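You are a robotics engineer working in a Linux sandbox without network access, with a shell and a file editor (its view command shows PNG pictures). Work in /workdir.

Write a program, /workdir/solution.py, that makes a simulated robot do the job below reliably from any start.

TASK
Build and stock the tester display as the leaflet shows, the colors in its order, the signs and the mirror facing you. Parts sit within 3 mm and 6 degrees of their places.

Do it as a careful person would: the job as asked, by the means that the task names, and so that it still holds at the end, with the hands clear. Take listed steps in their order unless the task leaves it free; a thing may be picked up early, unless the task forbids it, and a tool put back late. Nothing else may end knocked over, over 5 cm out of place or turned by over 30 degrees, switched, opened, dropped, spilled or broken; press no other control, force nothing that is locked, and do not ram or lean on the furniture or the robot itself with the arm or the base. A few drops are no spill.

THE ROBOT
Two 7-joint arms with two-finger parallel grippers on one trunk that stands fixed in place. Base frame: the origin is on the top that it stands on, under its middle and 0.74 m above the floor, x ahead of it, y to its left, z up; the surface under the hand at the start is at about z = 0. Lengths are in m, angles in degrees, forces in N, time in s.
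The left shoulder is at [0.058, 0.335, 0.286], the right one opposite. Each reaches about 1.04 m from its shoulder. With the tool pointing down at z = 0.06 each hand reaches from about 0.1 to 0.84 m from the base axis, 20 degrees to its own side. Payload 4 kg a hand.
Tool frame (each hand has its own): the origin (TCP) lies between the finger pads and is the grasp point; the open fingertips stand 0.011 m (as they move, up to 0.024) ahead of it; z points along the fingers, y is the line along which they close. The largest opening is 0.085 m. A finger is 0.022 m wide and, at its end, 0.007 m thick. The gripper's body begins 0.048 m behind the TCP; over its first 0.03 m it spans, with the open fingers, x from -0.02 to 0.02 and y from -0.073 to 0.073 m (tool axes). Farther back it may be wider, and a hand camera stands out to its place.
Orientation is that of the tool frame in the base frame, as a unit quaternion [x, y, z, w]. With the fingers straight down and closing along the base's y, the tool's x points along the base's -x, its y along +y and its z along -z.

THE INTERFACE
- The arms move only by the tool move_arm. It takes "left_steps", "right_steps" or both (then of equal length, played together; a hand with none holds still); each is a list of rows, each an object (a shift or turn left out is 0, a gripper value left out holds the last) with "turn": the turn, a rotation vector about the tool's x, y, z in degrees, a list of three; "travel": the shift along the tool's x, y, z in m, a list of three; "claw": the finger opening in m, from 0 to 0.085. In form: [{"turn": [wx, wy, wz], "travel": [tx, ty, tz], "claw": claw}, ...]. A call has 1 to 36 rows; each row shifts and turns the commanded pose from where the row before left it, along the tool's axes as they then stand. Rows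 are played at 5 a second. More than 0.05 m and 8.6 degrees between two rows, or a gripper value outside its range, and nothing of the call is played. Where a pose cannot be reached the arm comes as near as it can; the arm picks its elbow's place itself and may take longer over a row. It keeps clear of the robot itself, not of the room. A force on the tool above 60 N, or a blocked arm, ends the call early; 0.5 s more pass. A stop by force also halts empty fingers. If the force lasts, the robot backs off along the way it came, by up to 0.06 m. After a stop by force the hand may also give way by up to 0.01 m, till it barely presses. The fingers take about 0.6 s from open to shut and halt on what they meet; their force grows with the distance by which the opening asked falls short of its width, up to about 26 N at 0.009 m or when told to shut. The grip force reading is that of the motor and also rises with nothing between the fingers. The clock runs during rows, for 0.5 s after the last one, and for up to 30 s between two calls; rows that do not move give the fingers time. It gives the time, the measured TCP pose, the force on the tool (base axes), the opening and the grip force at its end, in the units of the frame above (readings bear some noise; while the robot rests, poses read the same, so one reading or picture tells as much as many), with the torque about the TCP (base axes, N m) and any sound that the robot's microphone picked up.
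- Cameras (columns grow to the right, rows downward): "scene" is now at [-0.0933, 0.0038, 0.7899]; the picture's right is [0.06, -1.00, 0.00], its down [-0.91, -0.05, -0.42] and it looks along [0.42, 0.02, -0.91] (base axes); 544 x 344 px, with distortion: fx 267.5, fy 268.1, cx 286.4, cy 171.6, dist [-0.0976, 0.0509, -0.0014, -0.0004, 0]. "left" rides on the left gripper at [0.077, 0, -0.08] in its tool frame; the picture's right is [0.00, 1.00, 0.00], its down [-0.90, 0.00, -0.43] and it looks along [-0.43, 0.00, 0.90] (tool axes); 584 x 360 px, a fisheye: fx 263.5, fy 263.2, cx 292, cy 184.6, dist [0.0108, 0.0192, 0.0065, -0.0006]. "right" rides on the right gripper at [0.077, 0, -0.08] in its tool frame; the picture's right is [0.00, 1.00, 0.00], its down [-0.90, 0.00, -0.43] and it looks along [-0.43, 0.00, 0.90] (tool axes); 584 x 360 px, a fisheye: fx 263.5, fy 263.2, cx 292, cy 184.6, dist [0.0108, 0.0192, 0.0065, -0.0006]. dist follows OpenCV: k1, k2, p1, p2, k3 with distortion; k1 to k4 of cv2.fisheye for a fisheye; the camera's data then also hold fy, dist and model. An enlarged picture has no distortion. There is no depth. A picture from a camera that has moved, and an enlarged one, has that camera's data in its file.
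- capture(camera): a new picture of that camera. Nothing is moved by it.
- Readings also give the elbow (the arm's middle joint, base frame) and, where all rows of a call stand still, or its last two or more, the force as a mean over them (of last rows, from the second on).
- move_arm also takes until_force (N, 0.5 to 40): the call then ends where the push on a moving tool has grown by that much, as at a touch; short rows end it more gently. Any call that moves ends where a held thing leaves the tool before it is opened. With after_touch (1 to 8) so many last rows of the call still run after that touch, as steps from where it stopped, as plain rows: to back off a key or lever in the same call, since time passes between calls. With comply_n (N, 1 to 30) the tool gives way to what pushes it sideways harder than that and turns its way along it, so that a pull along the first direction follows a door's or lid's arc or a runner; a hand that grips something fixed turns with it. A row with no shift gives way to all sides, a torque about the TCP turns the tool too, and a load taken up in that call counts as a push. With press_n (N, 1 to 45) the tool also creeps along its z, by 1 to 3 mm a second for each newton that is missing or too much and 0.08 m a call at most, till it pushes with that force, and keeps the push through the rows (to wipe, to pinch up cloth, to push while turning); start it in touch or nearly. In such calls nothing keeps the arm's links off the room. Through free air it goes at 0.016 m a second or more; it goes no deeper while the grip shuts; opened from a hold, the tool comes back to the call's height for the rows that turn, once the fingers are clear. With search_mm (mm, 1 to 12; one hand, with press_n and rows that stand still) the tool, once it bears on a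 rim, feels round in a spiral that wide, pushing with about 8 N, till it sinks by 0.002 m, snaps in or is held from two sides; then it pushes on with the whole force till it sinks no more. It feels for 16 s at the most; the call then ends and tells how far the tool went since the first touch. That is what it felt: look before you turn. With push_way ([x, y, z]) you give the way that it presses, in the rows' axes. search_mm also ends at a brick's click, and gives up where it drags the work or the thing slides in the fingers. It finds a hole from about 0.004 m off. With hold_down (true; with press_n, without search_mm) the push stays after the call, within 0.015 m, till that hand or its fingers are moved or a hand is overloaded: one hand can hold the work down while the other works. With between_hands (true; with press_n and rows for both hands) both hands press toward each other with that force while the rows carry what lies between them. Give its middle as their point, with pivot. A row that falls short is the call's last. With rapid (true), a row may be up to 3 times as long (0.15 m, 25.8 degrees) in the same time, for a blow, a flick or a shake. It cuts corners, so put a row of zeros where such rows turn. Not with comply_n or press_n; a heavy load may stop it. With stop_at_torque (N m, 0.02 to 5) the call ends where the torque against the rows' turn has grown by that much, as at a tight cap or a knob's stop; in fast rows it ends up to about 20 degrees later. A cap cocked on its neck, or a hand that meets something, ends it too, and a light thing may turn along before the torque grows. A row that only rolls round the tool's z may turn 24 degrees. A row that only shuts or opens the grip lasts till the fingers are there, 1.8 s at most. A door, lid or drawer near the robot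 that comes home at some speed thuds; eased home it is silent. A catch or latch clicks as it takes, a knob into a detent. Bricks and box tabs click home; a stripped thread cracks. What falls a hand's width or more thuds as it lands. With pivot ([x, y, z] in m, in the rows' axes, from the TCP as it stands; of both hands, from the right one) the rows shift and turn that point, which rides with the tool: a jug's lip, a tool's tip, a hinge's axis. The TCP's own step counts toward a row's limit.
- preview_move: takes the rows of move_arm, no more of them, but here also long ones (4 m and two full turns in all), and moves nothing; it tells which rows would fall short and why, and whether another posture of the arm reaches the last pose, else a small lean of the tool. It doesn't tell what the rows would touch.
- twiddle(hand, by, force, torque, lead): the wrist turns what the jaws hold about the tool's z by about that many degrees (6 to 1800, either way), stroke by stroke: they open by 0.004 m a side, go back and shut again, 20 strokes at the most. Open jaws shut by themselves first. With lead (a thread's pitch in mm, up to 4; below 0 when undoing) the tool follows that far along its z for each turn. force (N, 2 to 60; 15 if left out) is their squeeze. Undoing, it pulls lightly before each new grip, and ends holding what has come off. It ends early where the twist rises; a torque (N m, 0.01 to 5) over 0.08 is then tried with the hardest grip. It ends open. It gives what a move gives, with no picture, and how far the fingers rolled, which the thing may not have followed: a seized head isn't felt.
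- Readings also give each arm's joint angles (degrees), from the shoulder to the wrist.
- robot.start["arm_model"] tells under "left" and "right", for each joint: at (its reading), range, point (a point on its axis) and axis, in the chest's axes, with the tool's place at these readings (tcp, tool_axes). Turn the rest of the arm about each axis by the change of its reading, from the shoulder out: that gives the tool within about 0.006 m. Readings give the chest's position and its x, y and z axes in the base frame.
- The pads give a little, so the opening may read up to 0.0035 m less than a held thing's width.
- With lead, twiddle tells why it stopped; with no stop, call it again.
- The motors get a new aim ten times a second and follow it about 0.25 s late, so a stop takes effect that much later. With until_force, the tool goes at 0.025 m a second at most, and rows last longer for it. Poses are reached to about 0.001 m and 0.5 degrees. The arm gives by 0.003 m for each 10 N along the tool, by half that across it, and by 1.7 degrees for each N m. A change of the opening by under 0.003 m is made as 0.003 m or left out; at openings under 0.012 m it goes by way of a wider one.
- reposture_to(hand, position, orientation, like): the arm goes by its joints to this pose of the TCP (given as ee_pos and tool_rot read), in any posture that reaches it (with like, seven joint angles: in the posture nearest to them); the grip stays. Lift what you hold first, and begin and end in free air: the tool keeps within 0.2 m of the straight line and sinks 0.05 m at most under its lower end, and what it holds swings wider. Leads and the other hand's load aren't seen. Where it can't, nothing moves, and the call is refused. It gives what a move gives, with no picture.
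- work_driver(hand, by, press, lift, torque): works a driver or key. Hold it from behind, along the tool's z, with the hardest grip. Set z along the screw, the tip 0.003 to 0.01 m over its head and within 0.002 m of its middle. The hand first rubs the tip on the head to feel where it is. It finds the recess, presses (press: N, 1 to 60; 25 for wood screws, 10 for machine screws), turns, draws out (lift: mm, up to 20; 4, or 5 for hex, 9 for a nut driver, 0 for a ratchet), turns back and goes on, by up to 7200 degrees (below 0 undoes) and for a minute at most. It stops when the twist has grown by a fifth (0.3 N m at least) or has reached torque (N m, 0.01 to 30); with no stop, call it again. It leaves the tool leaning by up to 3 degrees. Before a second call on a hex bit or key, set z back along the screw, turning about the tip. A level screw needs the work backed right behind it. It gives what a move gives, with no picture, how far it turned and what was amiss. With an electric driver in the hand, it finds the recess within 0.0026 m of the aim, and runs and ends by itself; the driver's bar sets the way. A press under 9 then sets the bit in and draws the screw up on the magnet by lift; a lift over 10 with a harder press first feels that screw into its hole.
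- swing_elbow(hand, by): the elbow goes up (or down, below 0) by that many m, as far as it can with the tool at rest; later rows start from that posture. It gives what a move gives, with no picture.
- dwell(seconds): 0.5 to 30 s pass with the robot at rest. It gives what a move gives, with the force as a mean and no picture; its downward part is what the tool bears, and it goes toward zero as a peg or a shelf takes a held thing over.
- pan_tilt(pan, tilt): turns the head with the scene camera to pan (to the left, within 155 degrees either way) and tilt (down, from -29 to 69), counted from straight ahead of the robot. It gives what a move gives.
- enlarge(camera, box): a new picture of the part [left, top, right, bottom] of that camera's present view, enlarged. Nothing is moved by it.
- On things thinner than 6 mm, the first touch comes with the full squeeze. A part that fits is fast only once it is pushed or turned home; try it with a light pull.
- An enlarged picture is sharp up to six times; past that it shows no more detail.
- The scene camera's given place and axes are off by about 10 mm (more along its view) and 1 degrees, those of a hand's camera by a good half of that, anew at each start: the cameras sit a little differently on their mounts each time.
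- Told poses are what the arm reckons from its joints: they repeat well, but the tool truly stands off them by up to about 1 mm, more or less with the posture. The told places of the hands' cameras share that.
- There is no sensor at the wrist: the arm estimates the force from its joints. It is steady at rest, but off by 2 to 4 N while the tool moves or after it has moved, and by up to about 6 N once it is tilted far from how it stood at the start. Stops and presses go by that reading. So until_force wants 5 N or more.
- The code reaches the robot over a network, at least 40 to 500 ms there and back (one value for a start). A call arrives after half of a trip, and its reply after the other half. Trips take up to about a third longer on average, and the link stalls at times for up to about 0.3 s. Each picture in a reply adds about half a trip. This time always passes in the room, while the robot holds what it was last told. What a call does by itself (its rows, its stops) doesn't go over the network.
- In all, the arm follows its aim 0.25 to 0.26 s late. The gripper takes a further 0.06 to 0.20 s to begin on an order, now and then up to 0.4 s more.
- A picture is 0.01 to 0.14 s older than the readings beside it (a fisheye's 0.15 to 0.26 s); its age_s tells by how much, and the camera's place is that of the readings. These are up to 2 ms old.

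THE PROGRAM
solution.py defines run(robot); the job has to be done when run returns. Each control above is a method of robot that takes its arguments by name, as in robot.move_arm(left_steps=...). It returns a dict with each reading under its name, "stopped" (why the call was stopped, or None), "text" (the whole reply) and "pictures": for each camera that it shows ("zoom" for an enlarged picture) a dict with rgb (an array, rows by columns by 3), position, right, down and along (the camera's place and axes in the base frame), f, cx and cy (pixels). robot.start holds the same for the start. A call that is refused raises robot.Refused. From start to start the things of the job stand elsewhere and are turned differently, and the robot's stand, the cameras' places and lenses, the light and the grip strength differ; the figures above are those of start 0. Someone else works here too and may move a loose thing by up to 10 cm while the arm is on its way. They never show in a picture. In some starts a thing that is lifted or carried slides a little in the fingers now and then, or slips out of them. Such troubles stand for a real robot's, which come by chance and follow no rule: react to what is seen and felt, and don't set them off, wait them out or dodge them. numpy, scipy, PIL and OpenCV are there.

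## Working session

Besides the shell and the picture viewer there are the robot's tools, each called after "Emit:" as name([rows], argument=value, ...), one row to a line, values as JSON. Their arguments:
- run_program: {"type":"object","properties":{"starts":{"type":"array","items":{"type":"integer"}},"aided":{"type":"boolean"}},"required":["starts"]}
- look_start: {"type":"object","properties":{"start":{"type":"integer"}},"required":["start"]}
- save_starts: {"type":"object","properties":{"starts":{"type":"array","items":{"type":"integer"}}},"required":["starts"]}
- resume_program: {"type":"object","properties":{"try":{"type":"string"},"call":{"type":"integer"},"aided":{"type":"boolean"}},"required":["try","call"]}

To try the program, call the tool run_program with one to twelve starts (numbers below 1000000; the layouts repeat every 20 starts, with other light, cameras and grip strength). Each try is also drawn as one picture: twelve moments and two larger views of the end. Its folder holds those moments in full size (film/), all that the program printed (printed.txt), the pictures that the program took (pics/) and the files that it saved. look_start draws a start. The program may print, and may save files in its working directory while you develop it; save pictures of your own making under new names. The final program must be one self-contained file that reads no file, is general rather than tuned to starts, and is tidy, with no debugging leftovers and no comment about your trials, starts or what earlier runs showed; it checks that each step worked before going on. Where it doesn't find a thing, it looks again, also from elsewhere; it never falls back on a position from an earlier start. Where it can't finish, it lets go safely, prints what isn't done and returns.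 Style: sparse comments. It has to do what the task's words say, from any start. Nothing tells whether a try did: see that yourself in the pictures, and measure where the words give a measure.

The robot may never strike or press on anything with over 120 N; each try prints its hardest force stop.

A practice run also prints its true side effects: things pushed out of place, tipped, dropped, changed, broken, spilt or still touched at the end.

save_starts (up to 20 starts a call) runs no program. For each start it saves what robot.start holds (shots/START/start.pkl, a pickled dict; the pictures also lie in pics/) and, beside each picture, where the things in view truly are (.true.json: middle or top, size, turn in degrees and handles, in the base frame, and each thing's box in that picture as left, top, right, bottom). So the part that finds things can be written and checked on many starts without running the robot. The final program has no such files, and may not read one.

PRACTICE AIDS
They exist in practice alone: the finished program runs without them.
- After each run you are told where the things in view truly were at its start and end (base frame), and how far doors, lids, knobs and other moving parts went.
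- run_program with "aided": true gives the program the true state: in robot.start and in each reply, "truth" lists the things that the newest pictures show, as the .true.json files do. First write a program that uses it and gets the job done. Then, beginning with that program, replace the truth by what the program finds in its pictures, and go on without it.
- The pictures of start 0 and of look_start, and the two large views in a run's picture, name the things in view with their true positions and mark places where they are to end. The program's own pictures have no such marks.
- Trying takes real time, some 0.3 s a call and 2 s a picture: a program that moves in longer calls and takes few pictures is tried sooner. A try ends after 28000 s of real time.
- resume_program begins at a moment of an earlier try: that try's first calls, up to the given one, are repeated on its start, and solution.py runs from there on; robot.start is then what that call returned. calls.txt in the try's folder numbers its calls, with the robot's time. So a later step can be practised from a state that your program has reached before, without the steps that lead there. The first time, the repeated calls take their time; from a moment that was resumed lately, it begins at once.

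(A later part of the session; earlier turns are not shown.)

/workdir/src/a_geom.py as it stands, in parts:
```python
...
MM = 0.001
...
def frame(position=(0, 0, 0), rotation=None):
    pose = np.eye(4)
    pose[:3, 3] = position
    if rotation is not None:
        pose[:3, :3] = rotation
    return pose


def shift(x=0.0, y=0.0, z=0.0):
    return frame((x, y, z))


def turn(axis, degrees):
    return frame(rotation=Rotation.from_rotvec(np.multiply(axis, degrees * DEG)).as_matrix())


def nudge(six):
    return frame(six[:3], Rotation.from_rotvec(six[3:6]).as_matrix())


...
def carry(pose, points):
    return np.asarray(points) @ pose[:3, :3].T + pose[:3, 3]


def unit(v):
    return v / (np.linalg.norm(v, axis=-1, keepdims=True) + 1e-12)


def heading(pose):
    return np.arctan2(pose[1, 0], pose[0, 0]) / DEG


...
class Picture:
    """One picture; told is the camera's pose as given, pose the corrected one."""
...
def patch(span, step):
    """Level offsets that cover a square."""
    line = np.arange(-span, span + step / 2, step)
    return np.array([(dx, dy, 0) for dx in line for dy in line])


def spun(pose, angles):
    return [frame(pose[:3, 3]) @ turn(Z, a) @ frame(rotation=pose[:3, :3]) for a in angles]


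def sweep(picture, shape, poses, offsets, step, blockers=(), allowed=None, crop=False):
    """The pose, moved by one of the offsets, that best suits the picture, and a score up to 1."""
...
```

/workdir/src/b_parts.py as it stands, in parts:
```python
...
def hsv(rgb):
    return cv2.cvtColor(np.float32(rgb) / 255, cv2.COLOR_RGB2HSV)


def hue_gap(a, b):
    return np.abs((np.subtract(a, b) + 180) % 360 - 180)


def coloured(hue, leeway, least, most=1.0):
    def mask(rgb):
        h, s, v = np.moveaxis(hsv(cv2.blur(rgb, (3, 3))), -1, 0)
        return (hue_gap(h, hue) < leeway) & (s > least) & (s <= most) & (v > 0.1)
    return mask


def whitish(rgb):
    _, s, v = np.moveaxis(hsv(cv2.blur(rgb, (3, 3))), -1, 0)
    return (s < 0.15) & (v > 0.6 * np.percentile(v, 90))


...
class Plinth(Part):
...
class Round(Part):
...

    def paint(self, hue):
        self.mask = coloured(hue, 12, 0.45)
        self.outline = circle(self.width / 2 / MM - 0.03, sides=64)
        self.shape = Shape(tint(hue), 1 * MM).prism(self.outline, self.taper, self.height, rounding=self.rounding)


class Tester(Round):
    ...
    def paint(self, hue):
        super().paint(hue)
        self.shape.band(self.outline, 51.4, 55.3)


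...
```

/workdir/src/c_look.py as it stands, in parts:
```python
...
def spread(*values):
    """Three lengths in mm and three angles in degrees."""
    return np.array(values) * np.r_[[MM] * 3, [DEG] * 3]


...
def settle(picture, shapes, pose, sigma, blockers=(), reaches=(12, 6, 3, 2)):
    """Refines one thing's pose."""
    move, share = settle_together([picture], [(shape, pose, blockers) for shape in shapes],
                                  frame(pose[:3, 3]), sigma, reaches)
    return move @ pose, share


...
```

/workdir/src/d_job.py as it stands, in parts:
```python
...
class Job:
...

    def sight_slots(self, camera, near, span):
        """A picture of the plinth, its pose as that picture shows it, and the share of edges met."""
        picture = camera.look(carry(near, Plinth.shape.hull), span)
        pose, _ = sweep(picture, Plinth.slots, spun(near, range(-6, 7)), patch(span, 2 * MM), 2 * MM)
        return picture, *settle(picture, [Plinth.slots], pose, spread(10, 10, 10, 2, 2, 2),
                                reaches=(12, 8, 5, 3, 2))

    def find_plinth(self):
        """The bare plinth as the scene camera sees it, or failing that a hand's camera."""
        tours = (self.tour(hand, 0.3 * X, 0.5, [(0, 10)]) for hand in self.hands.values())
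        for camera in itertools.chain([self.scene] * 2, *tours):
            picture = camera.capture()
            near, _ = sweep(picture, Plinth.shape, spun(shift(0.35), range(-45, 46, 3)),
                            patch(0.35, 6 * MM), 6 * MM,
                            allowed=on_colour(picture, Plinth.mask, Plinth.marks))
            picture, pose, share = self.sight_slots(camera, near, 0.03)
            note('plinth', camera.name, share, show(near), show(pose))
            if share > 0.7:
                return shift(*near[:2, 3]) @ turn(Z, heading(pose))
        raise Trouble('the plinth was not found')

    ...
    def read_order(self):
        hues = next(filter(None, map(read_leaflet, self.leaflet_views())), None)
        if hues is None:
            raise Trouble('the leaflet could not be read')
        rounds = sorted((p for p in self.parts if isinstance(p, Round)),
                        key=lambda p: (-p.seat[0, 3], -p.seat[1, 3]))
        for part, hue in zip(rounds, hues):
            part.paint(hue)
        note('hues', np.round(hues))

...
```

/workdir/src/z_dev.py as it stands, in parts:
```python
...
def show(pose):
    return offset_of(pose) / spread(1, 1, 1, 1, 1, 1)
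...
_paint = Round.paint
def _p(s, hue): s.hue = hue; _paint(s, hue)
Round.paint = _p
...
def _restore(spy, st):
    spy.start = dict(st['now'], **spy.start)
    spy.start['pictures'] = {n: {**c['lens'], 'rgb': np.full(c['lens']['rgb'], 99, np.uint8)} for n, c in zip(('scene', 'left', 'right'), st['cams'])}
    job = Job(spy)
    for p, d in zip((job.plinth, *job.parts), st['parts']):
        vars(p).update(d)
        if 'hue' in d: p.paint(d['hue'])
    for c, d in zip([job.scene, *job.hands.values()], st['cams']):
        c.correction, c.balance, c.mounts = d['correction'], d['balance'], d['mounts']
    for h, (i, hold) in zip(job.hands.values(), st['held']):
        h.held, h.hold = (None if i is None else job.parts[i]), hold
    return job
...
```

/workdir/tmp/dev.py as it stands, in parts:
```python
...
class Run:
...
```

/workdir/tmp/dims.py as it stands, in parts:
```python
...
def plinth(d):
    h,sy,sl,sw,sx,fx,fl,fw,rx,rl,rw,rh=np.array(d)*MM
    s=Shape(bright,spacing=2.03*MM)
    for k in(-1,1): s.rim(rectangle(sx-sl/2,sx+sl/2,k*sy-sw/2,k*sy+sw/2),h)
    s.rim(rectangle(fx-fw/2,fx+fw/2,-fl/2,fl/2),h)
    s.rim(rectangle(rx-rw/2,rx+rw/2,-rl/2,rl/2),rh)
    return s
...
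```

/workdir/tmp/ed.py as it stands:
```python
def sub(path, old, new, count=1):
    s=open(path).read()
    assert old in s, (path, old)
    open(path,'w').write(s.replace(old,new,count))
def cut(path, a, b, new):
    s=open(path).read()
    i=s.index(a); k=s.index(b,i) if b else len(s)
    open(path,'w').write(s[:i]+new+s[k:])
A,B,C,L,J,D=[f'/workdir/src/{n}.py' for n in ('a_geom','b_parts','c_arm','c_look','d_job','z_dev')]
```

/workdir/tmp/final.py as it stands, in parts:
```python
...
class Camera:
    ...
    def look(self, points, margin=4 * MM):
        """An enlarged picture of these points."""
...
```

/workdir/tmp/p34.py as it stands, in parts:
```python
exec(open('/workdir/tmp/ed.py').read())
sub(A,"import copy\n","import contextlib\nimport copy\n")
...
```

```bash
cd /workdir; cat > tmp/p35.py <<'E'
exec(open('/workdir/tmp/ed.py').read())
cut(J,"    def sight_slots(","    def find_plinth(",'''    def sight_slots(self, camera, near, span):
        """A picture of the plinth, its pose as that picture shows it, and the share of edges met."""
        picture = camera.look(carry(near, Plinth.shape.hull), span)
        ray = unit(near[:3, 3] - picture.pose[:3, 3])
        for farther in (0, 12, -12, 24, -24, 36, -36, 48, -48):
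            poses = spun(frame(farther * MM * ray) @ near, range(-6, 7))
            pose, _ = sweep(picture, Plinth.slots, poses, patch(span + 0.014, 2 * MM), 2 * MM)
            pose, share = settle(picture, [Plinth.slots], pose, spread(10, 10, 10, 2, 2, 2),
                                 reaches=(12, 8, 5, 3, 2))
            if share > 0.9:
                break
        return picture, pose, share

''')
cut(B,"def coloured(","def whitish(",'''def coloured(hue, leeway, least, most=1.0, rivals=()):
    def mask(rgb):
        h, s, v = np.moveaxis(hsv(cv2.blur(rgb, (3, 3))), -1, 0)
        limit = functools.reduce(np.minimum, (hue_gap(h, rival) for rival in rivals), leeway)
        return (hue_gap(h, hue) <= limit) & (s > least) & (s <= most) & (v > 0.1)
    return mask


''')
sub(B,'''    def paint(self, hue):
        self.mask = coloured(hue, 12, 0.45)
''','''    def paint(self, hue, rivals):
        """Gives it its hue; rivals are those of the others of its kind."""
        self.mask = coloured(hue, 28, 0.33, rivals=rivals)
''')
sub(B,'''    def paint(self, hue):
        super().paint(hue)
''','''    def paint(self, hue, rivals):
        super().paint(hue, rivals)
''')
sub(J,"            part.paint(hue)\n","            part.paint(hue, [h for other, h in zip(rounds, hues) if type(other) is type(part)])\n")
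sub(D,"def _p(s, hue): s.hue = hue; _paint(s, hue)","def _p(s, hue, rivals): s.hue = hue; _paint(s, hue, rivals)")
sub(D,"        if 'hue' in d: p.paint(d['hue'])\n","        if 'hue' in d: p.paint(d['hue'], [e['hue'] for e in st['parts'] if 'hue' in e and e['name'][:3] == d['name'][:3]])\n")
E
python tmp/p35.py; cat > tmp/c1.py <<'E'
# replay the calibration with the told camera poses thrown off further
exec(open('/workdir/tmp/dev.py').read())
import time
rng=np.random.default_rng(int(sys.argv[1]))
for name in sys.argv[2:]:
    R=Run(name)
    calls=[i for i,(n,k,r) in enumerate(R.log[:min(R.states) if R.states else 999]) if n=='enlarge']
    pl=[l for l in open(f'runs/{name}/notes.txt') if l.startswith('plinth')][0]; near0=np.array(pl.split('[')[1].split(']')[0].split(),float)
    class Rb: Refused=RuntimeError; start=R.log[0][2]
    for cam in ('left','right','scene'):
        cs=[c for c in calls if R.log[c][1]['camera']==cam][:4 if cam!='scene' else 2]
        if not cs: continue
        job=Job(Rb()); C={'scene':job.scene,**job.hands}[cam]
        err=nudge(rng.normal(size=6)*spread(3.5,3.5,7,.35,.35,.35)*(2.5 if cam!='scene' else 2.5))
        job.plinth.pose=shift(*(near0[:2]*MM)); span=.07; out=[]; t0=time.time()
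        for c in cs:
            d=list(R.log[c][2]['pictures'].values())[0]; p=Picture(d,err,C.balance)
            C.look=lambda *a:p
            _,pose,share=job.sight_slots(C,job.plinth.pose,span if cam!='scene' else .03 if c==cs[0] else .07); out.append(round(share,2))
            if share>.8 and cam!='scene': job.plinth.pose,span=shift(*pose[:2,3])@turn(Z,heading(pose)),.025
        print(name,cam,show(err)[:3],out,round(time.time()-t0,1))
E
python tmp/c1.py 1 020_start1030 020_start1000 020_start1004 020_start1013 020_start1015 016_start34 020_start1019 020_start1028
```

```text
020_start1030 left [3.02 7.19 5.78] [1.0, 1.0, 0.99, 1.0] 1.6
020_start1030 scene [-4.7   5.08  6.38] [1.0] 0.1
020_start1000 left [-6.44 -1.43 -8.44] [1.0, 1.0, 0.99, 1.0] 0.9
020_start1000 right [-6.84 -2.25  0.14] [1.0, 1.0, 1.0, 1.0] 0.9
020_start1000 scene [-23.72 -16.53  -3.06] [1.0, 1.0] 0.7
020_start1004 left [18.53 -9.73 -6.61] [1.0, 1.0, 0.99, 0.99] 0.9
020_start1004 right [ -4.5  -14.42   2.93] [1.0, 1.0, 1.0, 1.0] 1.2
020_start1004 scene [-0.63 -8.27 -1.72] [1.0, 1.0] 0.7
020_start1013 left [5.2  7.8  5.61] [1.0, 1.0, 0.99, 0.99] 1.0
020_start1013 right [ 7.69 -9.38 16.  ] [1.0, 1.0, 1.0, 1.0] 1.1
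020_start1013 scene [  0.47   2.39 -17.19] [1.0, 1.0] 0.7
020_start1015 left [  2.06   6.65 -28.85] [1.0, 1.0, 1.0, 0.99] 2.6
020_start1015 right [-7.09  6.58  4.44] [1.0, 1.0, 1.0, 1.0] 0.9
020_start1015 scene [-0.96 -3.9  13.57] [1.0, 1.0] 0.7
016_start34 left [  7.73   5.95 -11.2 ] [1.0, 1.0, 1.0, 1.0] 0.9
016_start34 right [ 7.67  2.24 -1.66] [1.0, 1.0, 1.0, 1.0] 0.9
016_start34 scene [ -1.21   0.29 -24.94] [1.0, 1.0] 5.4
020_start1019 left [-1.1   5.86 21.33] [1.0, 1.0, 1.0, 1.0] 1.7
020_start1019 right [ 15.34  -0.97 -12.05] [1.0, 1.0, 1.0, 1.0] 0.9
020_start1019 scene [  0.3    0.12 -12.51] [0.99, 1.0] 0.7
020_start1028 left [ 13.33 -13.34 -43.16] [1.0, 0.99, 0.62, 0.99] 5.0
020_start1028 right [-10.94   5.15 -14.71] [1.0, 1.0, 0.99, 1.0] 1.4
020_start1028 scene [-3.55  2.43 -3.09] [1.0, 1.0] 0.7
```

```bash
cd /workdir && ls && wc -l src/*.py && cat src/a_geom.py src/b_parts.py
```

```text
build.sh
final.sh
pics
runs
shots
solution.py
src
src_v1
src_v2
src_v3
src_v4
src_v5
src_v6
src_v7
start0
tmp
  384 src/a_geom.py
  299 src/b_parts.py
  246 src/c_arm.py
  103 src/c_look.py
  556 src/d_job.py
   89 src/z_dev.py
 1677 total
"""Builds and stocks the tester display.

Parts are found by fitting their outlines to enlarged pictures. Each one is measured again
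in the hand, set over its place, eased in under a force limit, and checked afterwards.
"""
import contextlib
import copy
import functools
import heapq
import itertools

import cv2
import numpy as np
from numpy.linalg import inv
from scipy.ndimage import gaussian_filter1d, map_coordinates
from scipy.optimize import least_squares
from scipy.spatial.transform import Rotation

MM = 0.001
DEG = np.pi / 180
X, Y, Z = np.eye(3)


# ---------------------------------------------------------------- poses (4 x 4)

def frame(position=(0, 0, 0), rotation=None):
    pose = np.eye(4)
    pose[:3, 3] = position
    if rotation is not None:
        pose[:3, :3] = rotation
    return pose


def shift(x=0.0, y=0.0, z=0.0):
    return frame((x, y, z))


def turn(axis, degrees):
    return frame(rotation=Rotation.from_rotvec(np.multiply(axis, degrees * DEG)).as_matrix())


def nudge(six):
    return frame(six[:3], Rotation.from_rotvec(six[3:6]).as_matrix())


def offset_of(pose):
    return np.r_[pose[:3, 3], Rotation.from_matrix(pose[:3, :3]).as_rotvec()]


def carry(pose, points):
    return np.asarray(points) @ pose[:3, :3].T + pose[:3, 3]


def unit(v):
    return v / (np.linalg.norm(v, axis=-1, keepdims=True) + 1e-12)


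def heading(pose):
    return np.arctan2(pose[1, 0], pose[0, 0]) / DEG


def lean(pose):
    return np.arccos(np.clip(pose[2, 2], -1, 1)) / DEG


def level(pose):
    return frame(pose[:3, 3]) @ turn(Z, heading(pose))


def corners(low, high):
    return np.array(list(itertools.product(*zip(low, high))), float)


# ---------------------------------------------------------------- shapes

def rectangle(x0, x1, y0, y1):
    return np.array([[x0, y0], [x1, y0], [x1, y1], [x0, y1]], float)


def circle(radius, x=0.0, y=0.0, sides=48):
    a = np.arange(sides) * 2 * np.pi / sides
    return np.c_[x + radius * np.cos(a), y + radius * np.sin(a)]


class Shape:
    """Convex solids, seen by their outline, and rims, seen as the border of a bright face."""

    def __init__(self, cue=None, spacing=2 * MM):
        self.cue, self.spacing = cue, spacing
        self.solids = []
        self.boxes = []
        self.edges = np.zeros((0, 14))   # point, tangent, two face normals, rounding, is a rim

    def _edge(self, a, b, first, second, rounding, rim):
        length = np.linalg.norm(b - a)
        count = max(1, int(length / self.spacing), min(4, int(length / MM)))
        points = a + np.outer((np.arange(count) + 0.5) / count, b - a)
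        rest = np.tile(np.r_[unit(b - a), first, second, rounding, rim], (count, 1))
        self.edges = np.vstack([self.edges, np.c_[points, rest]])

    def prism(self, outline, low, high, pose=np.eye(4), rounding=0.0, drawn=True):
        """Adds a solid; outline, low and high are in mm."""
        outline, low, high, rounding = outline * MM, low * MM, high * MM, rounding * MM
        axis = pose[:3, 2]
        under, over = (carry(pose, np.c_[outline, np.full(len(outline), z)]) for z in (low, high))
        walls = unit(np.cross(np.roll(under, -1, 0) - under, axis))
        normals = np.vstack([walls, -axis, axis])
        anchors = np.vstack([under, under[0], over[0]])
        self.solids.append(np.c_[normals, (normals * anchors).sum(1)])
        both = np.vstack([under, over])
        self.boxes.append((both.min(0), both.max(0)))
        if drawn:
            before = np.roll(walls, 1, 0)
            inset = rounding * (walls + before) / (1 + (walls * before).sum(1, keepdims=True))
            under, over = under - inset + rounding * axis, over - inset - rounding * axis
            for i in range(len(outline)):
                j = (i + 1) % len(outline)
                self._edge(under[i], under[j], walls[i], -axis, rounding, 0)
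                self._edge(over[i], over[j], walls[i], axis, rounding, 0)
                self._edge(under[i], over[i], walls[i], before[i], rounding, 0)
        return self

    def box(self, x0, x1, y0, y1, z0, z1, **more):
        return self.prism(rectangle(x0, x1, y0, y1), z0, z1, **more)

    def rim(self, outline, z, hole=True, pose=np.eye(4)):
        points = carry(pose, np.c_[outline, np.full(len(outline), z)] * MM)
        axis = pose[:3, 2]
        for a, b in zip(points, np.roll(points, -1, 0)):
            outward = unit(np.cross(b - a, axis))
            self._edge(a, b, axis, -outward if hole else outward, 0, 1)
        return self

    def line(self, a, b, face, outward):
        """Adds one stretch of a face's border."""
        self._edge(np.multiply(a, MM), np.multiply(b, MM), face, outward, 0, 1)
        return self

    def band(self, outline, low, high):
        """Adds the borders of a stripe round a solid."""
        for z, inward in ((low, Z), (high, -Z)):
            points = np.c_[outline, np.full(len(outline), z)] * MM
            for a, b in zip(points, np.roll(points, -1, 0)):
                self._edge(a, b, unit(np.cross(b - a, Z)), inward, 0, 1)
        return self

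    def only(self, chosen):
        """The same shape, seen only by some of its edge points."""
        less = copy.copy(self)
        less.edges = self.edges[chosen]
        return less

    def above(self, z):
        return self.only(self.edges[:, 2] >= z)

    def starkest(self, eye):
        """Leaves out the rims with a wall in view below them, whose foot could pass for the rim."""
        e = self.edges
        return self.only((e[:, 13] == 0) | ((e[:, 9:12] * unit(eye - e[:, :3])).sum(1) < 0.02))

    @property
    def hull(self):
        return np.vstack([corners(*box) for box in self.boxes])

    def skin(self):
        """Points all over the boxes around the solids."""
        clouds = []
        for low, high in self.boxes:
            lines = [np.linspace(a, b, int((b - a) / (9 * MM)) + 2) for a, b in zip(low, high)]
            grid = np.array(list(itertools.product(*lines)))
            clouds.append(grid[((grid == low) | (grid == high)).any(1)])
        return np.vstack(clouds)

    def gap_to(self, points):
        return min(np.maximum(low - points, points - high).max(1).min(initial=1.0)
                   for low, high in self.boxes)

    def crossed(self, eye, points, reach):
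        """Which rays from eye through points meet a solid before reach times their length."""
        rays = points - eye
        hit = np.zeros(len(points), bool)
        for planes in self.solids:
            slope = rays @ planes[:, :3].T
            slope[np.abs(slope) < 1e-12] = 1e-12
            t = (planes[:, 3] - planes[:, :3] @ eye) / slope
            enter = np.where(slope < 0, t, 0).max(1)
            leave = np.where(slope > 0, t, np.inf).min(1)
            hit |= (enter < leave) & (enter < reach)
        return hit

    def seen_from(self, eye):
        """Visible edge points with their tangents and the way out of the part."""
        e = self.edges
        rim = e[:, 13] > 0
        sight = unit(eye - e[:, :3])
        first, second = (e[:, 6:9] * sight).sum(1), (e[:, 9:12] * sight).sum(1)
        keep = np.where(rim, first > 0.15, first * second < 0)
        e, rim, sight = e[keep], rim[keep], sight[keep]
        out = unit(np.cross(e[:, 3:6], sight))
        away = np.where(rim[:, None], e[:, 9:12], e[:, 6:9] + e[:, 9:12])
        out *= np.sign((out * away).sum(1))[:, None]
        points = e[:, :3] + out * e[:, 12:13]
        hidden = np.where(rim, self.crossed(eye, points, 0.995),
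                          self.crossed(eye, points + out * 0.6 * MM, np.inf))
        return points[~hidden], e[~hidden, 3:6], out[~hidden]


# ---------------------------------------------------------------- pictures

class Picture:
    """One picture; told is the camera's pose as given, pose the corrected one."""

    def __init__(self, data, correction=np.eye(4), balance=1.0, blockers=()):
        self.data = data
        self.rgb = (data['rgb'] * balance).astype(np.float32)
        axes = np.c_[data['right'], data['down'], data['along']]
        self.told = frame(data['position'], Rotation.from_matrix(axes).as_matrix())
        self.pose = self.told @ correction
        self.blockers = list(blockers)
        self._cues = {}

    def cue(self, rule):
        if rule not in self._cues:
            self._cues[rule] = rule(self.rgb).astype(np.float32)
        return self._cues[rule]

    def image_of(self, points):
        """Pixels of points given in the camera's frame."""
        d = self.data
        x, y, z = np.moveaxis(points, -1, 0)
        if d.get('model') == 'fisheye':
            r = np.hypot(x, y) + 1e-12
            angle = np.arctan2(r, z)
            scale = angle * np.polyval([*d['dist'][::-1], 1], np.minimum(angle, 1.6) ** 2) / r
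            a, b = x * scale, y * scale
        else:
            z = np.maximum(z, 1e-4)
            a, b = x / z, y / z
            if d.get('model') == 'radial':
                k1, k2, p1, p2, k3 = d['dist']
                r2 = a * a + b * b
                scale = np.polyval([k3, k2, k1, 1], r2)
                a, b = (a * scale + 2 * p1 * a * b + p2 * (r2 + 2 * a * a),
                        b * scale + 2 * p2 * a * b + p1 * (r2 + 2 * b * b))
        return np.stack([d['f'] * a + d['cx'], d.get('fy', d['f']) * b + d['cy']], -1)

    def pixels(self, points):
        return self.image_of(carry(inv(self.pose), points))

    def inside(self, pixels, margin=0):
        height, width = self.rgb.shape[:2]
        return ((pixels >= margin) & (pixels <= (width - 1 - margin, height - 1 - margin))).all(-1)

    def sample(self, image, pixels, order=1):
        return map_coordinates(image, [pixels[..., 1], pixels[..., 0]], order=order, mode='nearest')

    def outline(self, shape, seen_as, blockers=()):
        """Edge points of a shape posed as seen_as in the camera, their pixels and normals."""
        eye = inv(seen_as)[:3, 3]
        points, tangents, out = shape.seen_from(eye)
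        in_camera = carry(seen_as, points)
        keep = in_camera[:, 2] > 0.01
        for other, pose in [*self.blockers, *blockers]:
            to_other = inv(pose) @ self.pose
            keep &= ~other.crossed(to_other[:3, 3], carry(to_other, in_camera), 0.995)
        points, tangents, out = points[keep], tangents[keep], out[keep]
        at, ahead, beside = (self.image_of(carry(seen_as, points + d * 1e-4))
                             for d in (0, tangents, out))
        along = unit(ahead - at)
        normals = np.c_[-along[:, 1], along[:, 0]]
        normals *= np.sign((normals * (beside - at)).sum(1))[:, None]
        clear = np.linalg.norm(ahead - at, axis=1) > 0.04 * np.linalg.norm(beside - at, axis=1)
        return points[clear], at[clear], normals[clear]

    def find_edges(self, shape, seen_as, reach, blockers=()):
        """For each edge point, the clearest fall of the shape's cue within reach pixels."""
        points, at, normals = self.outline(shape, seen_as, blockers)
        keep = self.inside(at, 5)
        points, at, normals = points[keep], at[keep], normals[keep]
        if not len(points):
            return points, at, normals, np.zeros(0)
        steps = np.arange(-reach - 3, reach + 3.01, 0.5)
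        line = at[:, None] + steps[None, :, None] * normals[:, None]
        along = np.c_[-normals[:, 1], normals[:, 0]][:, None]
        cue = self.cue(shape.cue)
        profile = np.mean([self.sample(cue, line + k * along) for k in (-2, -1, 0, 1, 2)], 0)
        fall = -2 * gaussian_filter1d(profile, 1.8, axis=1, order=1, mode='nearest')
        middle = fall[:, 1:-1]
        peak = (middle >= fall[:, :-2]) & (middle > fall[:, 2:]) & (np.abs(steps[1:-1]) <= reach)
        merit = np.where(peak, middle * np.exp(-0.5 * (steps[1:-1] / reach) ** 2), 0)
        best = merit.argmax(1) + 1
        rows = np.arange(len(points))
        left, top, right = (fall[rows, best + k] for k in (-1, 0, 1))
        fine = np.clip((left - right) / np.minimum(left - 2 * top + right, -1e-9) / 2, -0.5, 0.5)
        found = at + (steps[best] + 0.5 * fine)[:, None] * normals
        return points, found, normals, np.where(merit.max(1) > 0, top, 0)


# ---------------------------------------------------------------- fitting

EDGE_FLOOR = 1.5


def fit(terms, spread, reaches):
    """Finds the parameters that lay shapes on their edges in the pictures.

    A term is (picture, shape, parameters -> the shape's pose in that camera, what may hide it);
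    spread is how far each parameter may lie from zero. Gives them and the share of the edges met.
    """
    spread = np.asarray(spread, float)
    x = np.zeros(len(spread))
    share = 0.0
    for reach in reaches:
        matches = [picture.find_edges(shape, posed(x), reach, blockers)
                   for picture, shape, posed, blockers in terms]

        def misses(values):
            return [((picture.image_of(carry(posed(values), points)) - found) * normals).sum(1)
                    for (picture, _, posed, _), (points, found, normals, _) in zip(terms, matches)]

        strength = np.concatenate([m[3] for m in matches])
        trust = np.clip(strength / EDGE_FLOOR - 0.7, 0, 1)
        miss = np.concatenate(misses(x))
        slopes = np.stack([(np.concatenate(misses(x + step)) - miss) / 1e-3
                           for step in np.diag(spread * 1e-3)], 1)
        step = np.zeros(len(x))
        for width in np.geomspace(reach, max(reach / 6, 0.5), 6):
            weight = 0.5 * trust / (1 + ((miss + slopes @ step) / width) ** 2) ** 2
            normal = slopes.T @ (slopes * weight[:, None]) + np.eye(len(x))
            step = -np.linalg.solve(normal, slopes.T @ (weight * miss) + x / spread)
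        x = x + step * spread
        met = (np.abs(np.concatenate(misses(x))) < 1.2) & (strength > EDGE_FLOOR)
        share = float(met.sum() / max(len(met), 30))
    return x, share


def patch(span, step):
    """Level offsets that cover a square."""
    line = np.arange(-span, span + step / 2, step)
    return np.array([(dx, dy, 0) for dx in line for dy in line])


def spun(pose, angles):
    return [frame(pose[:3, 3]) @ turn(Z, a) @ frame(rotation=pose[:3, :3]) for a in angles]


def sweep(picture, shape, poses, offsets, step, blockers=(), allowed=None, crop=False):
    """The pose, moved by one of the offsets, that best suits the picture, and a score up to 1."""
    to_camera = inv(picture.pose)
    middle = carry(to_camera @ poses[0], shape.hull.mean(0))
    blur = max(1.0, 0.6 * step * picture.data['f'] / max(middle[2], 0.05))
    rise_y, rise_x = np.gradient(cv2.GaussianBlur(picture.cue(shape.cue), (0, 0), blur) * blur)

    def scores(points, normals, offsets):
        at = picture.pixels(points + offsets[:, None])
        inside = picture.inside(at)
        col, row = np.moveaxis(np.rint(at * inside[..., None]).astype(int), -1, 0)
        gx, gy = rise_x[row, col], rise_y[row, col]
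        size = np.hypot(gx, gy) + 1e-6
        agreement = np.maximum(-(gx * normals[:, 0] + gy * normals[:, 1]) / size, 0)
        return (inside * agreement ** 4 * size / (size + EDGE_FLOOR)).mean(1)

    best = (0.0, poses[0])
    for pose in poses:
        left = offsets if allowed is None else offsets[allowed(pose, offsets)]
        cells = np.rint(left / 0.1).astype(int)
        for cell in np.unique(cells, axis=0):
            tried = left[(cells == cell).all(1)]
            there = frame(tried.mean(0)) @ pose
            points, at, normals = picture.outline(shape, to_camera @ there, blockers)
            if crop:
                points, normals = points[picture.inside(at)], normals[picture.inside(at)]
            if len(points) < 12:
                continue
            for count, kept in ((32, 60), (160, 1)):
                some = np.linspace(0, len(points) - 1, min(len(points), count)).astype(int)
                score = scores(carry(pose, points[some]), normals[some], tried)
                tried = tried[np.argsort(-score)[:kept]]
            if score.max() > best[0]:
                best = (float(score.max()), frame(tried[0]) @ pose)
    return best[1], best[0]


# ---------------------------------------------------------------- colours

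def bright(rgb):
    return rgb.mean(2)


def dark(rgb):
    return -16 * np.sqrt(rgb.mean(2) + 4)


def warm(rgb):
    return rgb[..., 0] - rgb[..., 2]


def magenta(rgb):
    return rgb[..., 0] / 2 + rgb[..., 2] / 2 - rgb[..., 1]


def palest(rgb):
    return rgb.min(2)


def tint(hue):
    """A cue that is high on this hue and low on grey and on wood."""
    def way(h):
        return unit(np.cos((h - np.array([0, 120, 240])) * DEG))
    weights = unit(way(hue) - 0.6 * max(0, way(hue) @ way(WOOD_HUE)) * way(WOOD_HUE))
    return lambda rgb: rgb @ weights


def hsv(rgb):
    return cv2.cvtColor(np.float32(rgb) / 255, cv2.COLOR_RGB2HSV)


def hue_gap(a, b):
    return np.abs((np.subtract(a, b) + 180) % 360 - 180)


def coloured(hue, leeway, least, most=1.0, rivals=()):
    def mask(rgb):
        h, s, v = np.moveaxis(hsv(cv2.blur(rgb, (3, 3))), -1, 0)
        limit = functools.reduce(np.minimum, (hue_gap(h, rival) for rival in rivals), leeway)
        return (hue_gap(h, hue) <= limit) & (s > least) & (s <= most) & (v > 0.1)
    return mask


def whitish(rgb):
    _, s, v = np.moveaxis(hsv(cv2.blur(rgb, (3, 3))), -1, 0)
    return (s < 0.15) & (v > 0.6 * np.percentile(v, 90))


def blackish(rgb):
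    v = cv2.blur(rgb, (3, 3)).max(2)
    return v < 0.45 * np.percentile(v, 95)


def white_balance(rgb):
    pixels = rgb.reshape(-1, 3).astype(float) + 1
    pixels = pixels[(np.ptp(pixels, axis=1) < 0.3 * pixels.max(1)) & (pixels.max(1) < 250)]
    grey = np.median(pixels[pixels.sum(1) >= np.percentile(pixels.sum(1), 60)], 0)
    return grey.mean() / grey


# ---------------------------------------------------------------- the kit
# Each part's frame has its origin under its middle and, in the display, the plinth's axes:
# x to the back, y to the left, z up. Shapes are in mm.

WOOD_HUE, PANEL_HUE = 35, 328
TRAY_FLOOR = 4 * MM
TESTER_WELLS = (74, 38, -38, -74)
POT_WELLS = (60, 0, -60)
STEP_X, SIDE_Y = 29, 105


def fingertip(opening):
    """How far the fingertips stand ahead of the TCP."""
    swing = np.arcsin(opening / 0.1143 - 0.103)
    return 0.024 + 0.05715 * (np.cos(swing) - np.cos(0.103))


class Part:
    """A part, its seat in the plinth's frame, and where it was last seen."""

    hand = 'right'                  # the hand that is tried first
    stands_on = ('plinth',)
    play = 0.5 * MM                 # clearance on each side in its seat
    sunk = 0.0                      # how deep it stands in its holder on the tray
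    headings = range(-30, 31, 3)    # how it may be turned as it waits
    spins = (0,)                    # turns about its z that leave it the same
    wobble = (0.3, 0.3, 1.5)        # how far it may be off its expected turn, in degrees
    slack = (4, 0.3, 4, 0.3, 4, 0.3)   # how it may lie in the fingers, in mm and degrees
    slides, swings = (0, 2, 4, 6, 8, 10, 13), (0,)   # where to start the search for that
    yaws, rolls = (0, 180), (0,)    # ways to take it; at yaw 0 the fingers close along y
    tips = (0, 10, -10, 20, -20, 30, -30, 45, -45)
    mask = None                     # its colour
    marks = np.zeros((0, 3))        # points on it that have this colour
    extra = ()                      # further shapes that mark it
    headroom = 2.5 * MM             # over its seat's rim while it is lined up
    aside = (0, 0)                  # where it is held while the hand looks at its seat
    details = ()                    # spots on it that need a closer look
    guides = ()                     # shapes on its carrier to go by where it hides the others
    stands_free = False             # whether it may be set down without a holder

    def __init__(self, name, x, y, z):
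        self.name = name
        self.seat = shift(x * MM, y * MM, z * MM)
        self.pose = None
        self.home = None            # where it was taken from
        self.fitted = False
        self.barred = []            # places of the wrist from which it could not be taken

    @property
    def shapes(self):
        return (self.shape, *self.extra)

    @property
    def middle(self):
        return (self.shape.hull.min(0) + self.shape.hull.max(0)) / 2

    def landmarks(self, eye):
        """The shapes to measure it by, from this point in the base frame."""
        return self.shapes

    @property
    def showing(self):
        """The shapes that show while it stands in a holder, the most telling one first."""
        return tuple(shape.above(self.sunk) for shape in self.shapes)

    def grips(self):
        """Poses of a hand on the part, each with how awkward it is. The pads bear at touch,
        and their tips reach past it; a positive tip leans the hand away from its camera."""
        back = fingertip(self.width) - self.past
        for (rank, yaw), roll, tip in itertools.product(enumerate(self.yaws), self.rolls, self.tips):
            pose = frame(self.touch) @ turn(Z, yaw) @ turn(X, roll) @ turn(Y, 180 + tip) @ shift(z=-back)
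            yield rank + abs(roll) / 10 + max(tip / 10, -tip / 7), pose


class Plinth(Part):
    shape = Shape(warm, 4 * MM).box(-80, 80, -130, 130, 0, 22).box(60, 78, -91, 91, 10, 48)
    slots = (Shape(bright).box(60, 78, -91, 91, 10, 47.5, drawn=False)
             .rim(rectangle(-40.5, 40.5, SIDE_Y - 3.5, SIDE_Y + 3.5), 22)
             .rim(rectangle(-40.5, 40.5, -SIDE_Y - 3.5, -SIDE_Y + 3.5), 22)
             .rim(rectangle(-70.2, -65.8, -35.5, 35.5), 22)
             .rim(rectangle(66.5, 71.5, -80.3, 80.3), 48))
    edge = (Shape(warm, 1.5 * MM).box(-80, 80, -130, 130, 0, 21.6, rounding=1)
            .box(60, 78, -91, 91, 10, 48, drawn=False))
    mouth = Shape(bright, 1 * MM).rim(rectangle(-70.2, -65.8, -35.5, 35.5), 22)
    throat = Shape(bright).rim(circle(2.4, 69, 78.1, 96), 46).only(slice(10, 28))
    mask = staticmethod(coloured(WOOD_HUE, 12, 0.22, 0.65))
    marks = np.array([(x, y, 22) for x in (-50, 0, 40) for y in (-80, 0, 80)]) * MM

    def landmarks(self, eye):
        return (self.slots.starkest(carry(inv(self.pose), eye)),)


class Side(Part):
    hand = 'left'
    sunk = 15 * MM
    width, room, depth = 55 * MM, 14 * MM, 14 * MM
    touch, past, yaws = (28.5 * MM, 0, 60 * MM), 10 * MM, (90, -90)
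    slack = (3, 0.4, 3, 0.3, 3, 1)
    feet = np.array([(-40, 0, 0), (40, 0, 0)]) * MM
    mask = staticmethod(coloured(PANEL_HUE, 16, 0.3, 0.75))
    marks = np.array([(15, 0, 40), (45, 0, 40), (28, 0, 65), (-29, 0, 30), (-48, 0, 25)]) * MM
    shape = (Shape(magenta, 1.5 * MM)
             .box(-56, 4, -3, 3, 14, 32, rounding=0.4).box(1, 56, -3, 3, 14, 72, rounding=0.4)
             .box(-40, -18, -3, 3, 27, 44, rounding=1).box(18, 40, -3, 3, 67, 84, rounding=1)
             .box(-40, 40, -3, 3, 0, 17, rounding=0.5))


class Tier(Part):
    hand = 'left'
    stands_on = ('left side', 'right side')
    headings = range(-120, -59, 2)
    spins = (0, 180)
    play = 0.8 * MM
    width, room, depth = 52 * MM, 14 * MM, 12 * MM
    touch, past, yaws = (0, 0, 10 * MM), 7 * MM, (90, -90)
    slack = (4, 0.5, 3, 0.7, 4, 0.3)
    feet = np.array([(0, -SIDE_Y, 0), (0, SIDE_Y, 0)]) * MM
    mask = staticmethod(whitish)
    marks = np.array([(x, y, 16) for x in (-21, 21) for y in (-92, -30, 30, 92)]) * MM

    def __init__(self, name, x, z, wells):
        super().__init__(name, x, 0, z)
        self.shape = Shape(bright, 1.5 * MM).box(-26, 26, -118, 118, 0, 15.9, drawn=False)
        self.shape.rim(rectangle(-25.9, 25.9, -117.9, 117.9), 16, hole=False)
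        for outline in [rectangle(-11.8, 11.8, y - 3.8, y + 3.8) for y in (-SIDE_Y, SIDE_Y)] + wells:
            self.shape.rim(outline, 16)


class Mirror(Part):
    stands_on = ('tester tier',)
    sunk = 22 * MM
    width, room, depth = 48 * MM, 20 * MM, 12 * MM
    touch, past = (0, 0, 54 * MM), 15 * MM
    yaws, rolls, tips = (0,), (0, 15, -15, 25, -25, 35, -35), (0, 10, -10)
    slack = (3, 0.4, 3, 4, 4, 3)
    feet = np.array([(0, -5, 0), (0, 5, 0)]) * MM
    face = shift(z=54 * MM) @ turn(Y, -90)
    shape = (Shape(dark, 1 * MM).prism(circle(24), -4, 4, face, rounding=0.3)
             .box(-5, 5, -5, 5, 0, 32, rounding=0.3))
    extra = (Shape(dark, 1 * MM).rim(circle(23.9), 4, False, face).rim(circle(21.55), 4, True, face),)


class Round(Part):
    headings = (0,)
    spins = tuple(range(0, 360, 15))
    wobble = (0.3, 0.3, 0.01)
    stands_free = True
    feet = np.zeros((1, 3))

    def paint(self, hue, rivals):
        """Gives it its hue; rivals are those of the others of its kind."""
        self.mask = coloured(hue, 28, 0.33, rivals=rivals)
        self.outline = circle(self.width / 2 / MM - 0.03, sides=64)
        self.shape = Shape(tint(hue), 1 * MM).prism(self.outline, self.taper, self.height, rounding=self.rounding)


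class Tester(Round):
    stands_on = ('tester tier',)
    sunk = 16 * MM
    width, room, depth = 20 * MM, 18 * MM, 12 * MM
    touch, past, yaws = (0, 0, 66 * MM), 14 * MM, (-90, 90, 0, 180)
    taper, height, rounding = 2.5, 78, 1.0
    slack = (4, 0.3, 4, 0.4, 4, 0.01)
    marks = np.array([(0, 0, 62), (0, 0, 69), (0, 0, 76)]) * MM

    def paint(self, hue, rivals):
        super().paint(hue, rivals)
        self.shape.band(self.outline, 51.4, 55.3)


class Pot(Round):
    stands_on = ('pot tier',)
    play = 0.6 * MM
    width, room, depth = 40 * MM, 22 * MM, 12 * MM
    touch, past, yaws = (0, 0, 25 * MM), 8 * MM, (0, 15, -15, 180, 30, -30)
    tips = (*Part.tips, 5, -5, 15, -15, 25, -25, 37, -37, 60, -60)
    taper, height, rounding = 0, 32, 1.6
    slack = (4, 0.3, 4, 0.7, 4, 0.01)
    marks = np.c_[circle(15.5, sides=6), np.full(6, 32)] * MM
    extra = (Shape(palest, 1 * MM).rim(circle(11), 32, hole=False),)


class SmallSign(Part):
    sunk = 12 * MM
    width, room, depth = 70 * MM, 14 * MM, 14 * MM
    touch, past, yaws = (-3 * MM, 0, 32 * MM), 10 * MM, (0,)
    slack = (3, 0.4, 3, 1, 4, 3)
    swings = (0, -3, 3, -6, 6)
    guides = (Plinth.mouth,)
    details = (corners((-8, -38, -14), (8, 38, 0)) * MM,)
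    feet = np.array([(0, -35, 0), (0, 35, 0)]) * MM
    shape = Shape(dark, 1.5 * MM).box(-1.9, 1.9, -34.6, 34.6, 0.2, 41.8, rounding=0.4)
    face = frame((-2 * MM, 0, 0), np.c_[-Y, Z, -X])
    letter_t = np.array([(-27.2, 33.85), (-27.2, 32.25), (-24.05, 32.25), (-24.05, 23.85),
                         (-22, 23.85), (-22, 32.25), (-18.8, 32.25), (-18.8, 33.85)])
    letter_e = np.array([(18.2, 33.85), (18.2, 23.85), (26.2, 23.85), (26.2, 25.45), (20.3, 25.45),
                         (20.3, 28.1), (25.5, 28.1), (25.5, 29.75), (20.3, 29.75), (20.3, 32.25),
                         (25.9, 32.25), (25.9, 33.85)])
    extra = (Shape(bright, 0.7 * MM).box(-1.9, 2, -35, 35, 0, 42, drawn=False)
             .rim(letter_t, 0, False, face).rim(letter_e, 0, False, face),)

    @property
    def showing(self):
        return super().showing[::-1]


class Header(Part):
    sunk = 48 * MM
    width, room, depth = 4 * MM, 20 * MM, 40 * MM
    touch, past, yaws = (0, 20 * MM, 190 * MM), 18 * MM, (-90,)
    tips = (-10, 0, 10)
    wobble = (0.2, 0.2, 1.5)
    slack = (0.3, 1, 5, 0.3, 2, 0.3)
    slides, swings = (0, 7, -7), (0, *np.arange(-6, 6.1, 0.8))
    guides = (Plinth.edge, Plinth.throat)
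    aside, headroom = (18 * MM, 0), 8 * MM
    details = (corners((0, 60, 0), (0, 90, 80)) * MM,)
    feet = np.array([(0, -80, 0), (0, 80, 0)]) * MM
    mask = staticmethod(coloured(PANEL_HUE, 22, 0.15))
    marks = np.array([(0, y, z) for y in (-60, 0, 60) for z in (65, 95)]) * MM
    shape = Shape(magenta, 3 * MM).box(-2, 2, -80, 80, 0, 210, rounding=0.4)
    extra = (Shape(magenta, 0.1 * MM).line((-1.2, 80, 0), (1.2, 80, 0), Z, Y),)


def kit():
    """The parts in the leaflet's order."""
    tester_wells = [circle(10.55, 0, y) for y in TESTER_WELLS] + [rectangle(-5.5, 5.5, -5.5, 5.5)]
    return [Side('left side', 0, SIDE_Y, 8), Side('right side', 0, -SIDE_Y, 8),
            Tier('pot tier', -STEP_X, 40, [circle(20.6, 0, y) for y in POT_WELLS]),
            Tier('tester tier', STEP_X, 80, tester_wells),
            Mirror('mirror', STEP_X, 0, 84),
            *[Tester(f'tester {i + 1}', STEP_X, y, 84) for i, y in enumerate(TESTER_WELLS)][::-1],
            *[Pot(f'pot {i + 1}', -STEP_X, y, 44) for i, y in enumerate(POT_WELLS)],
            SmallSign('small sign', -68, 0, 8), Header('header sign', 69, 0, 8)]
```

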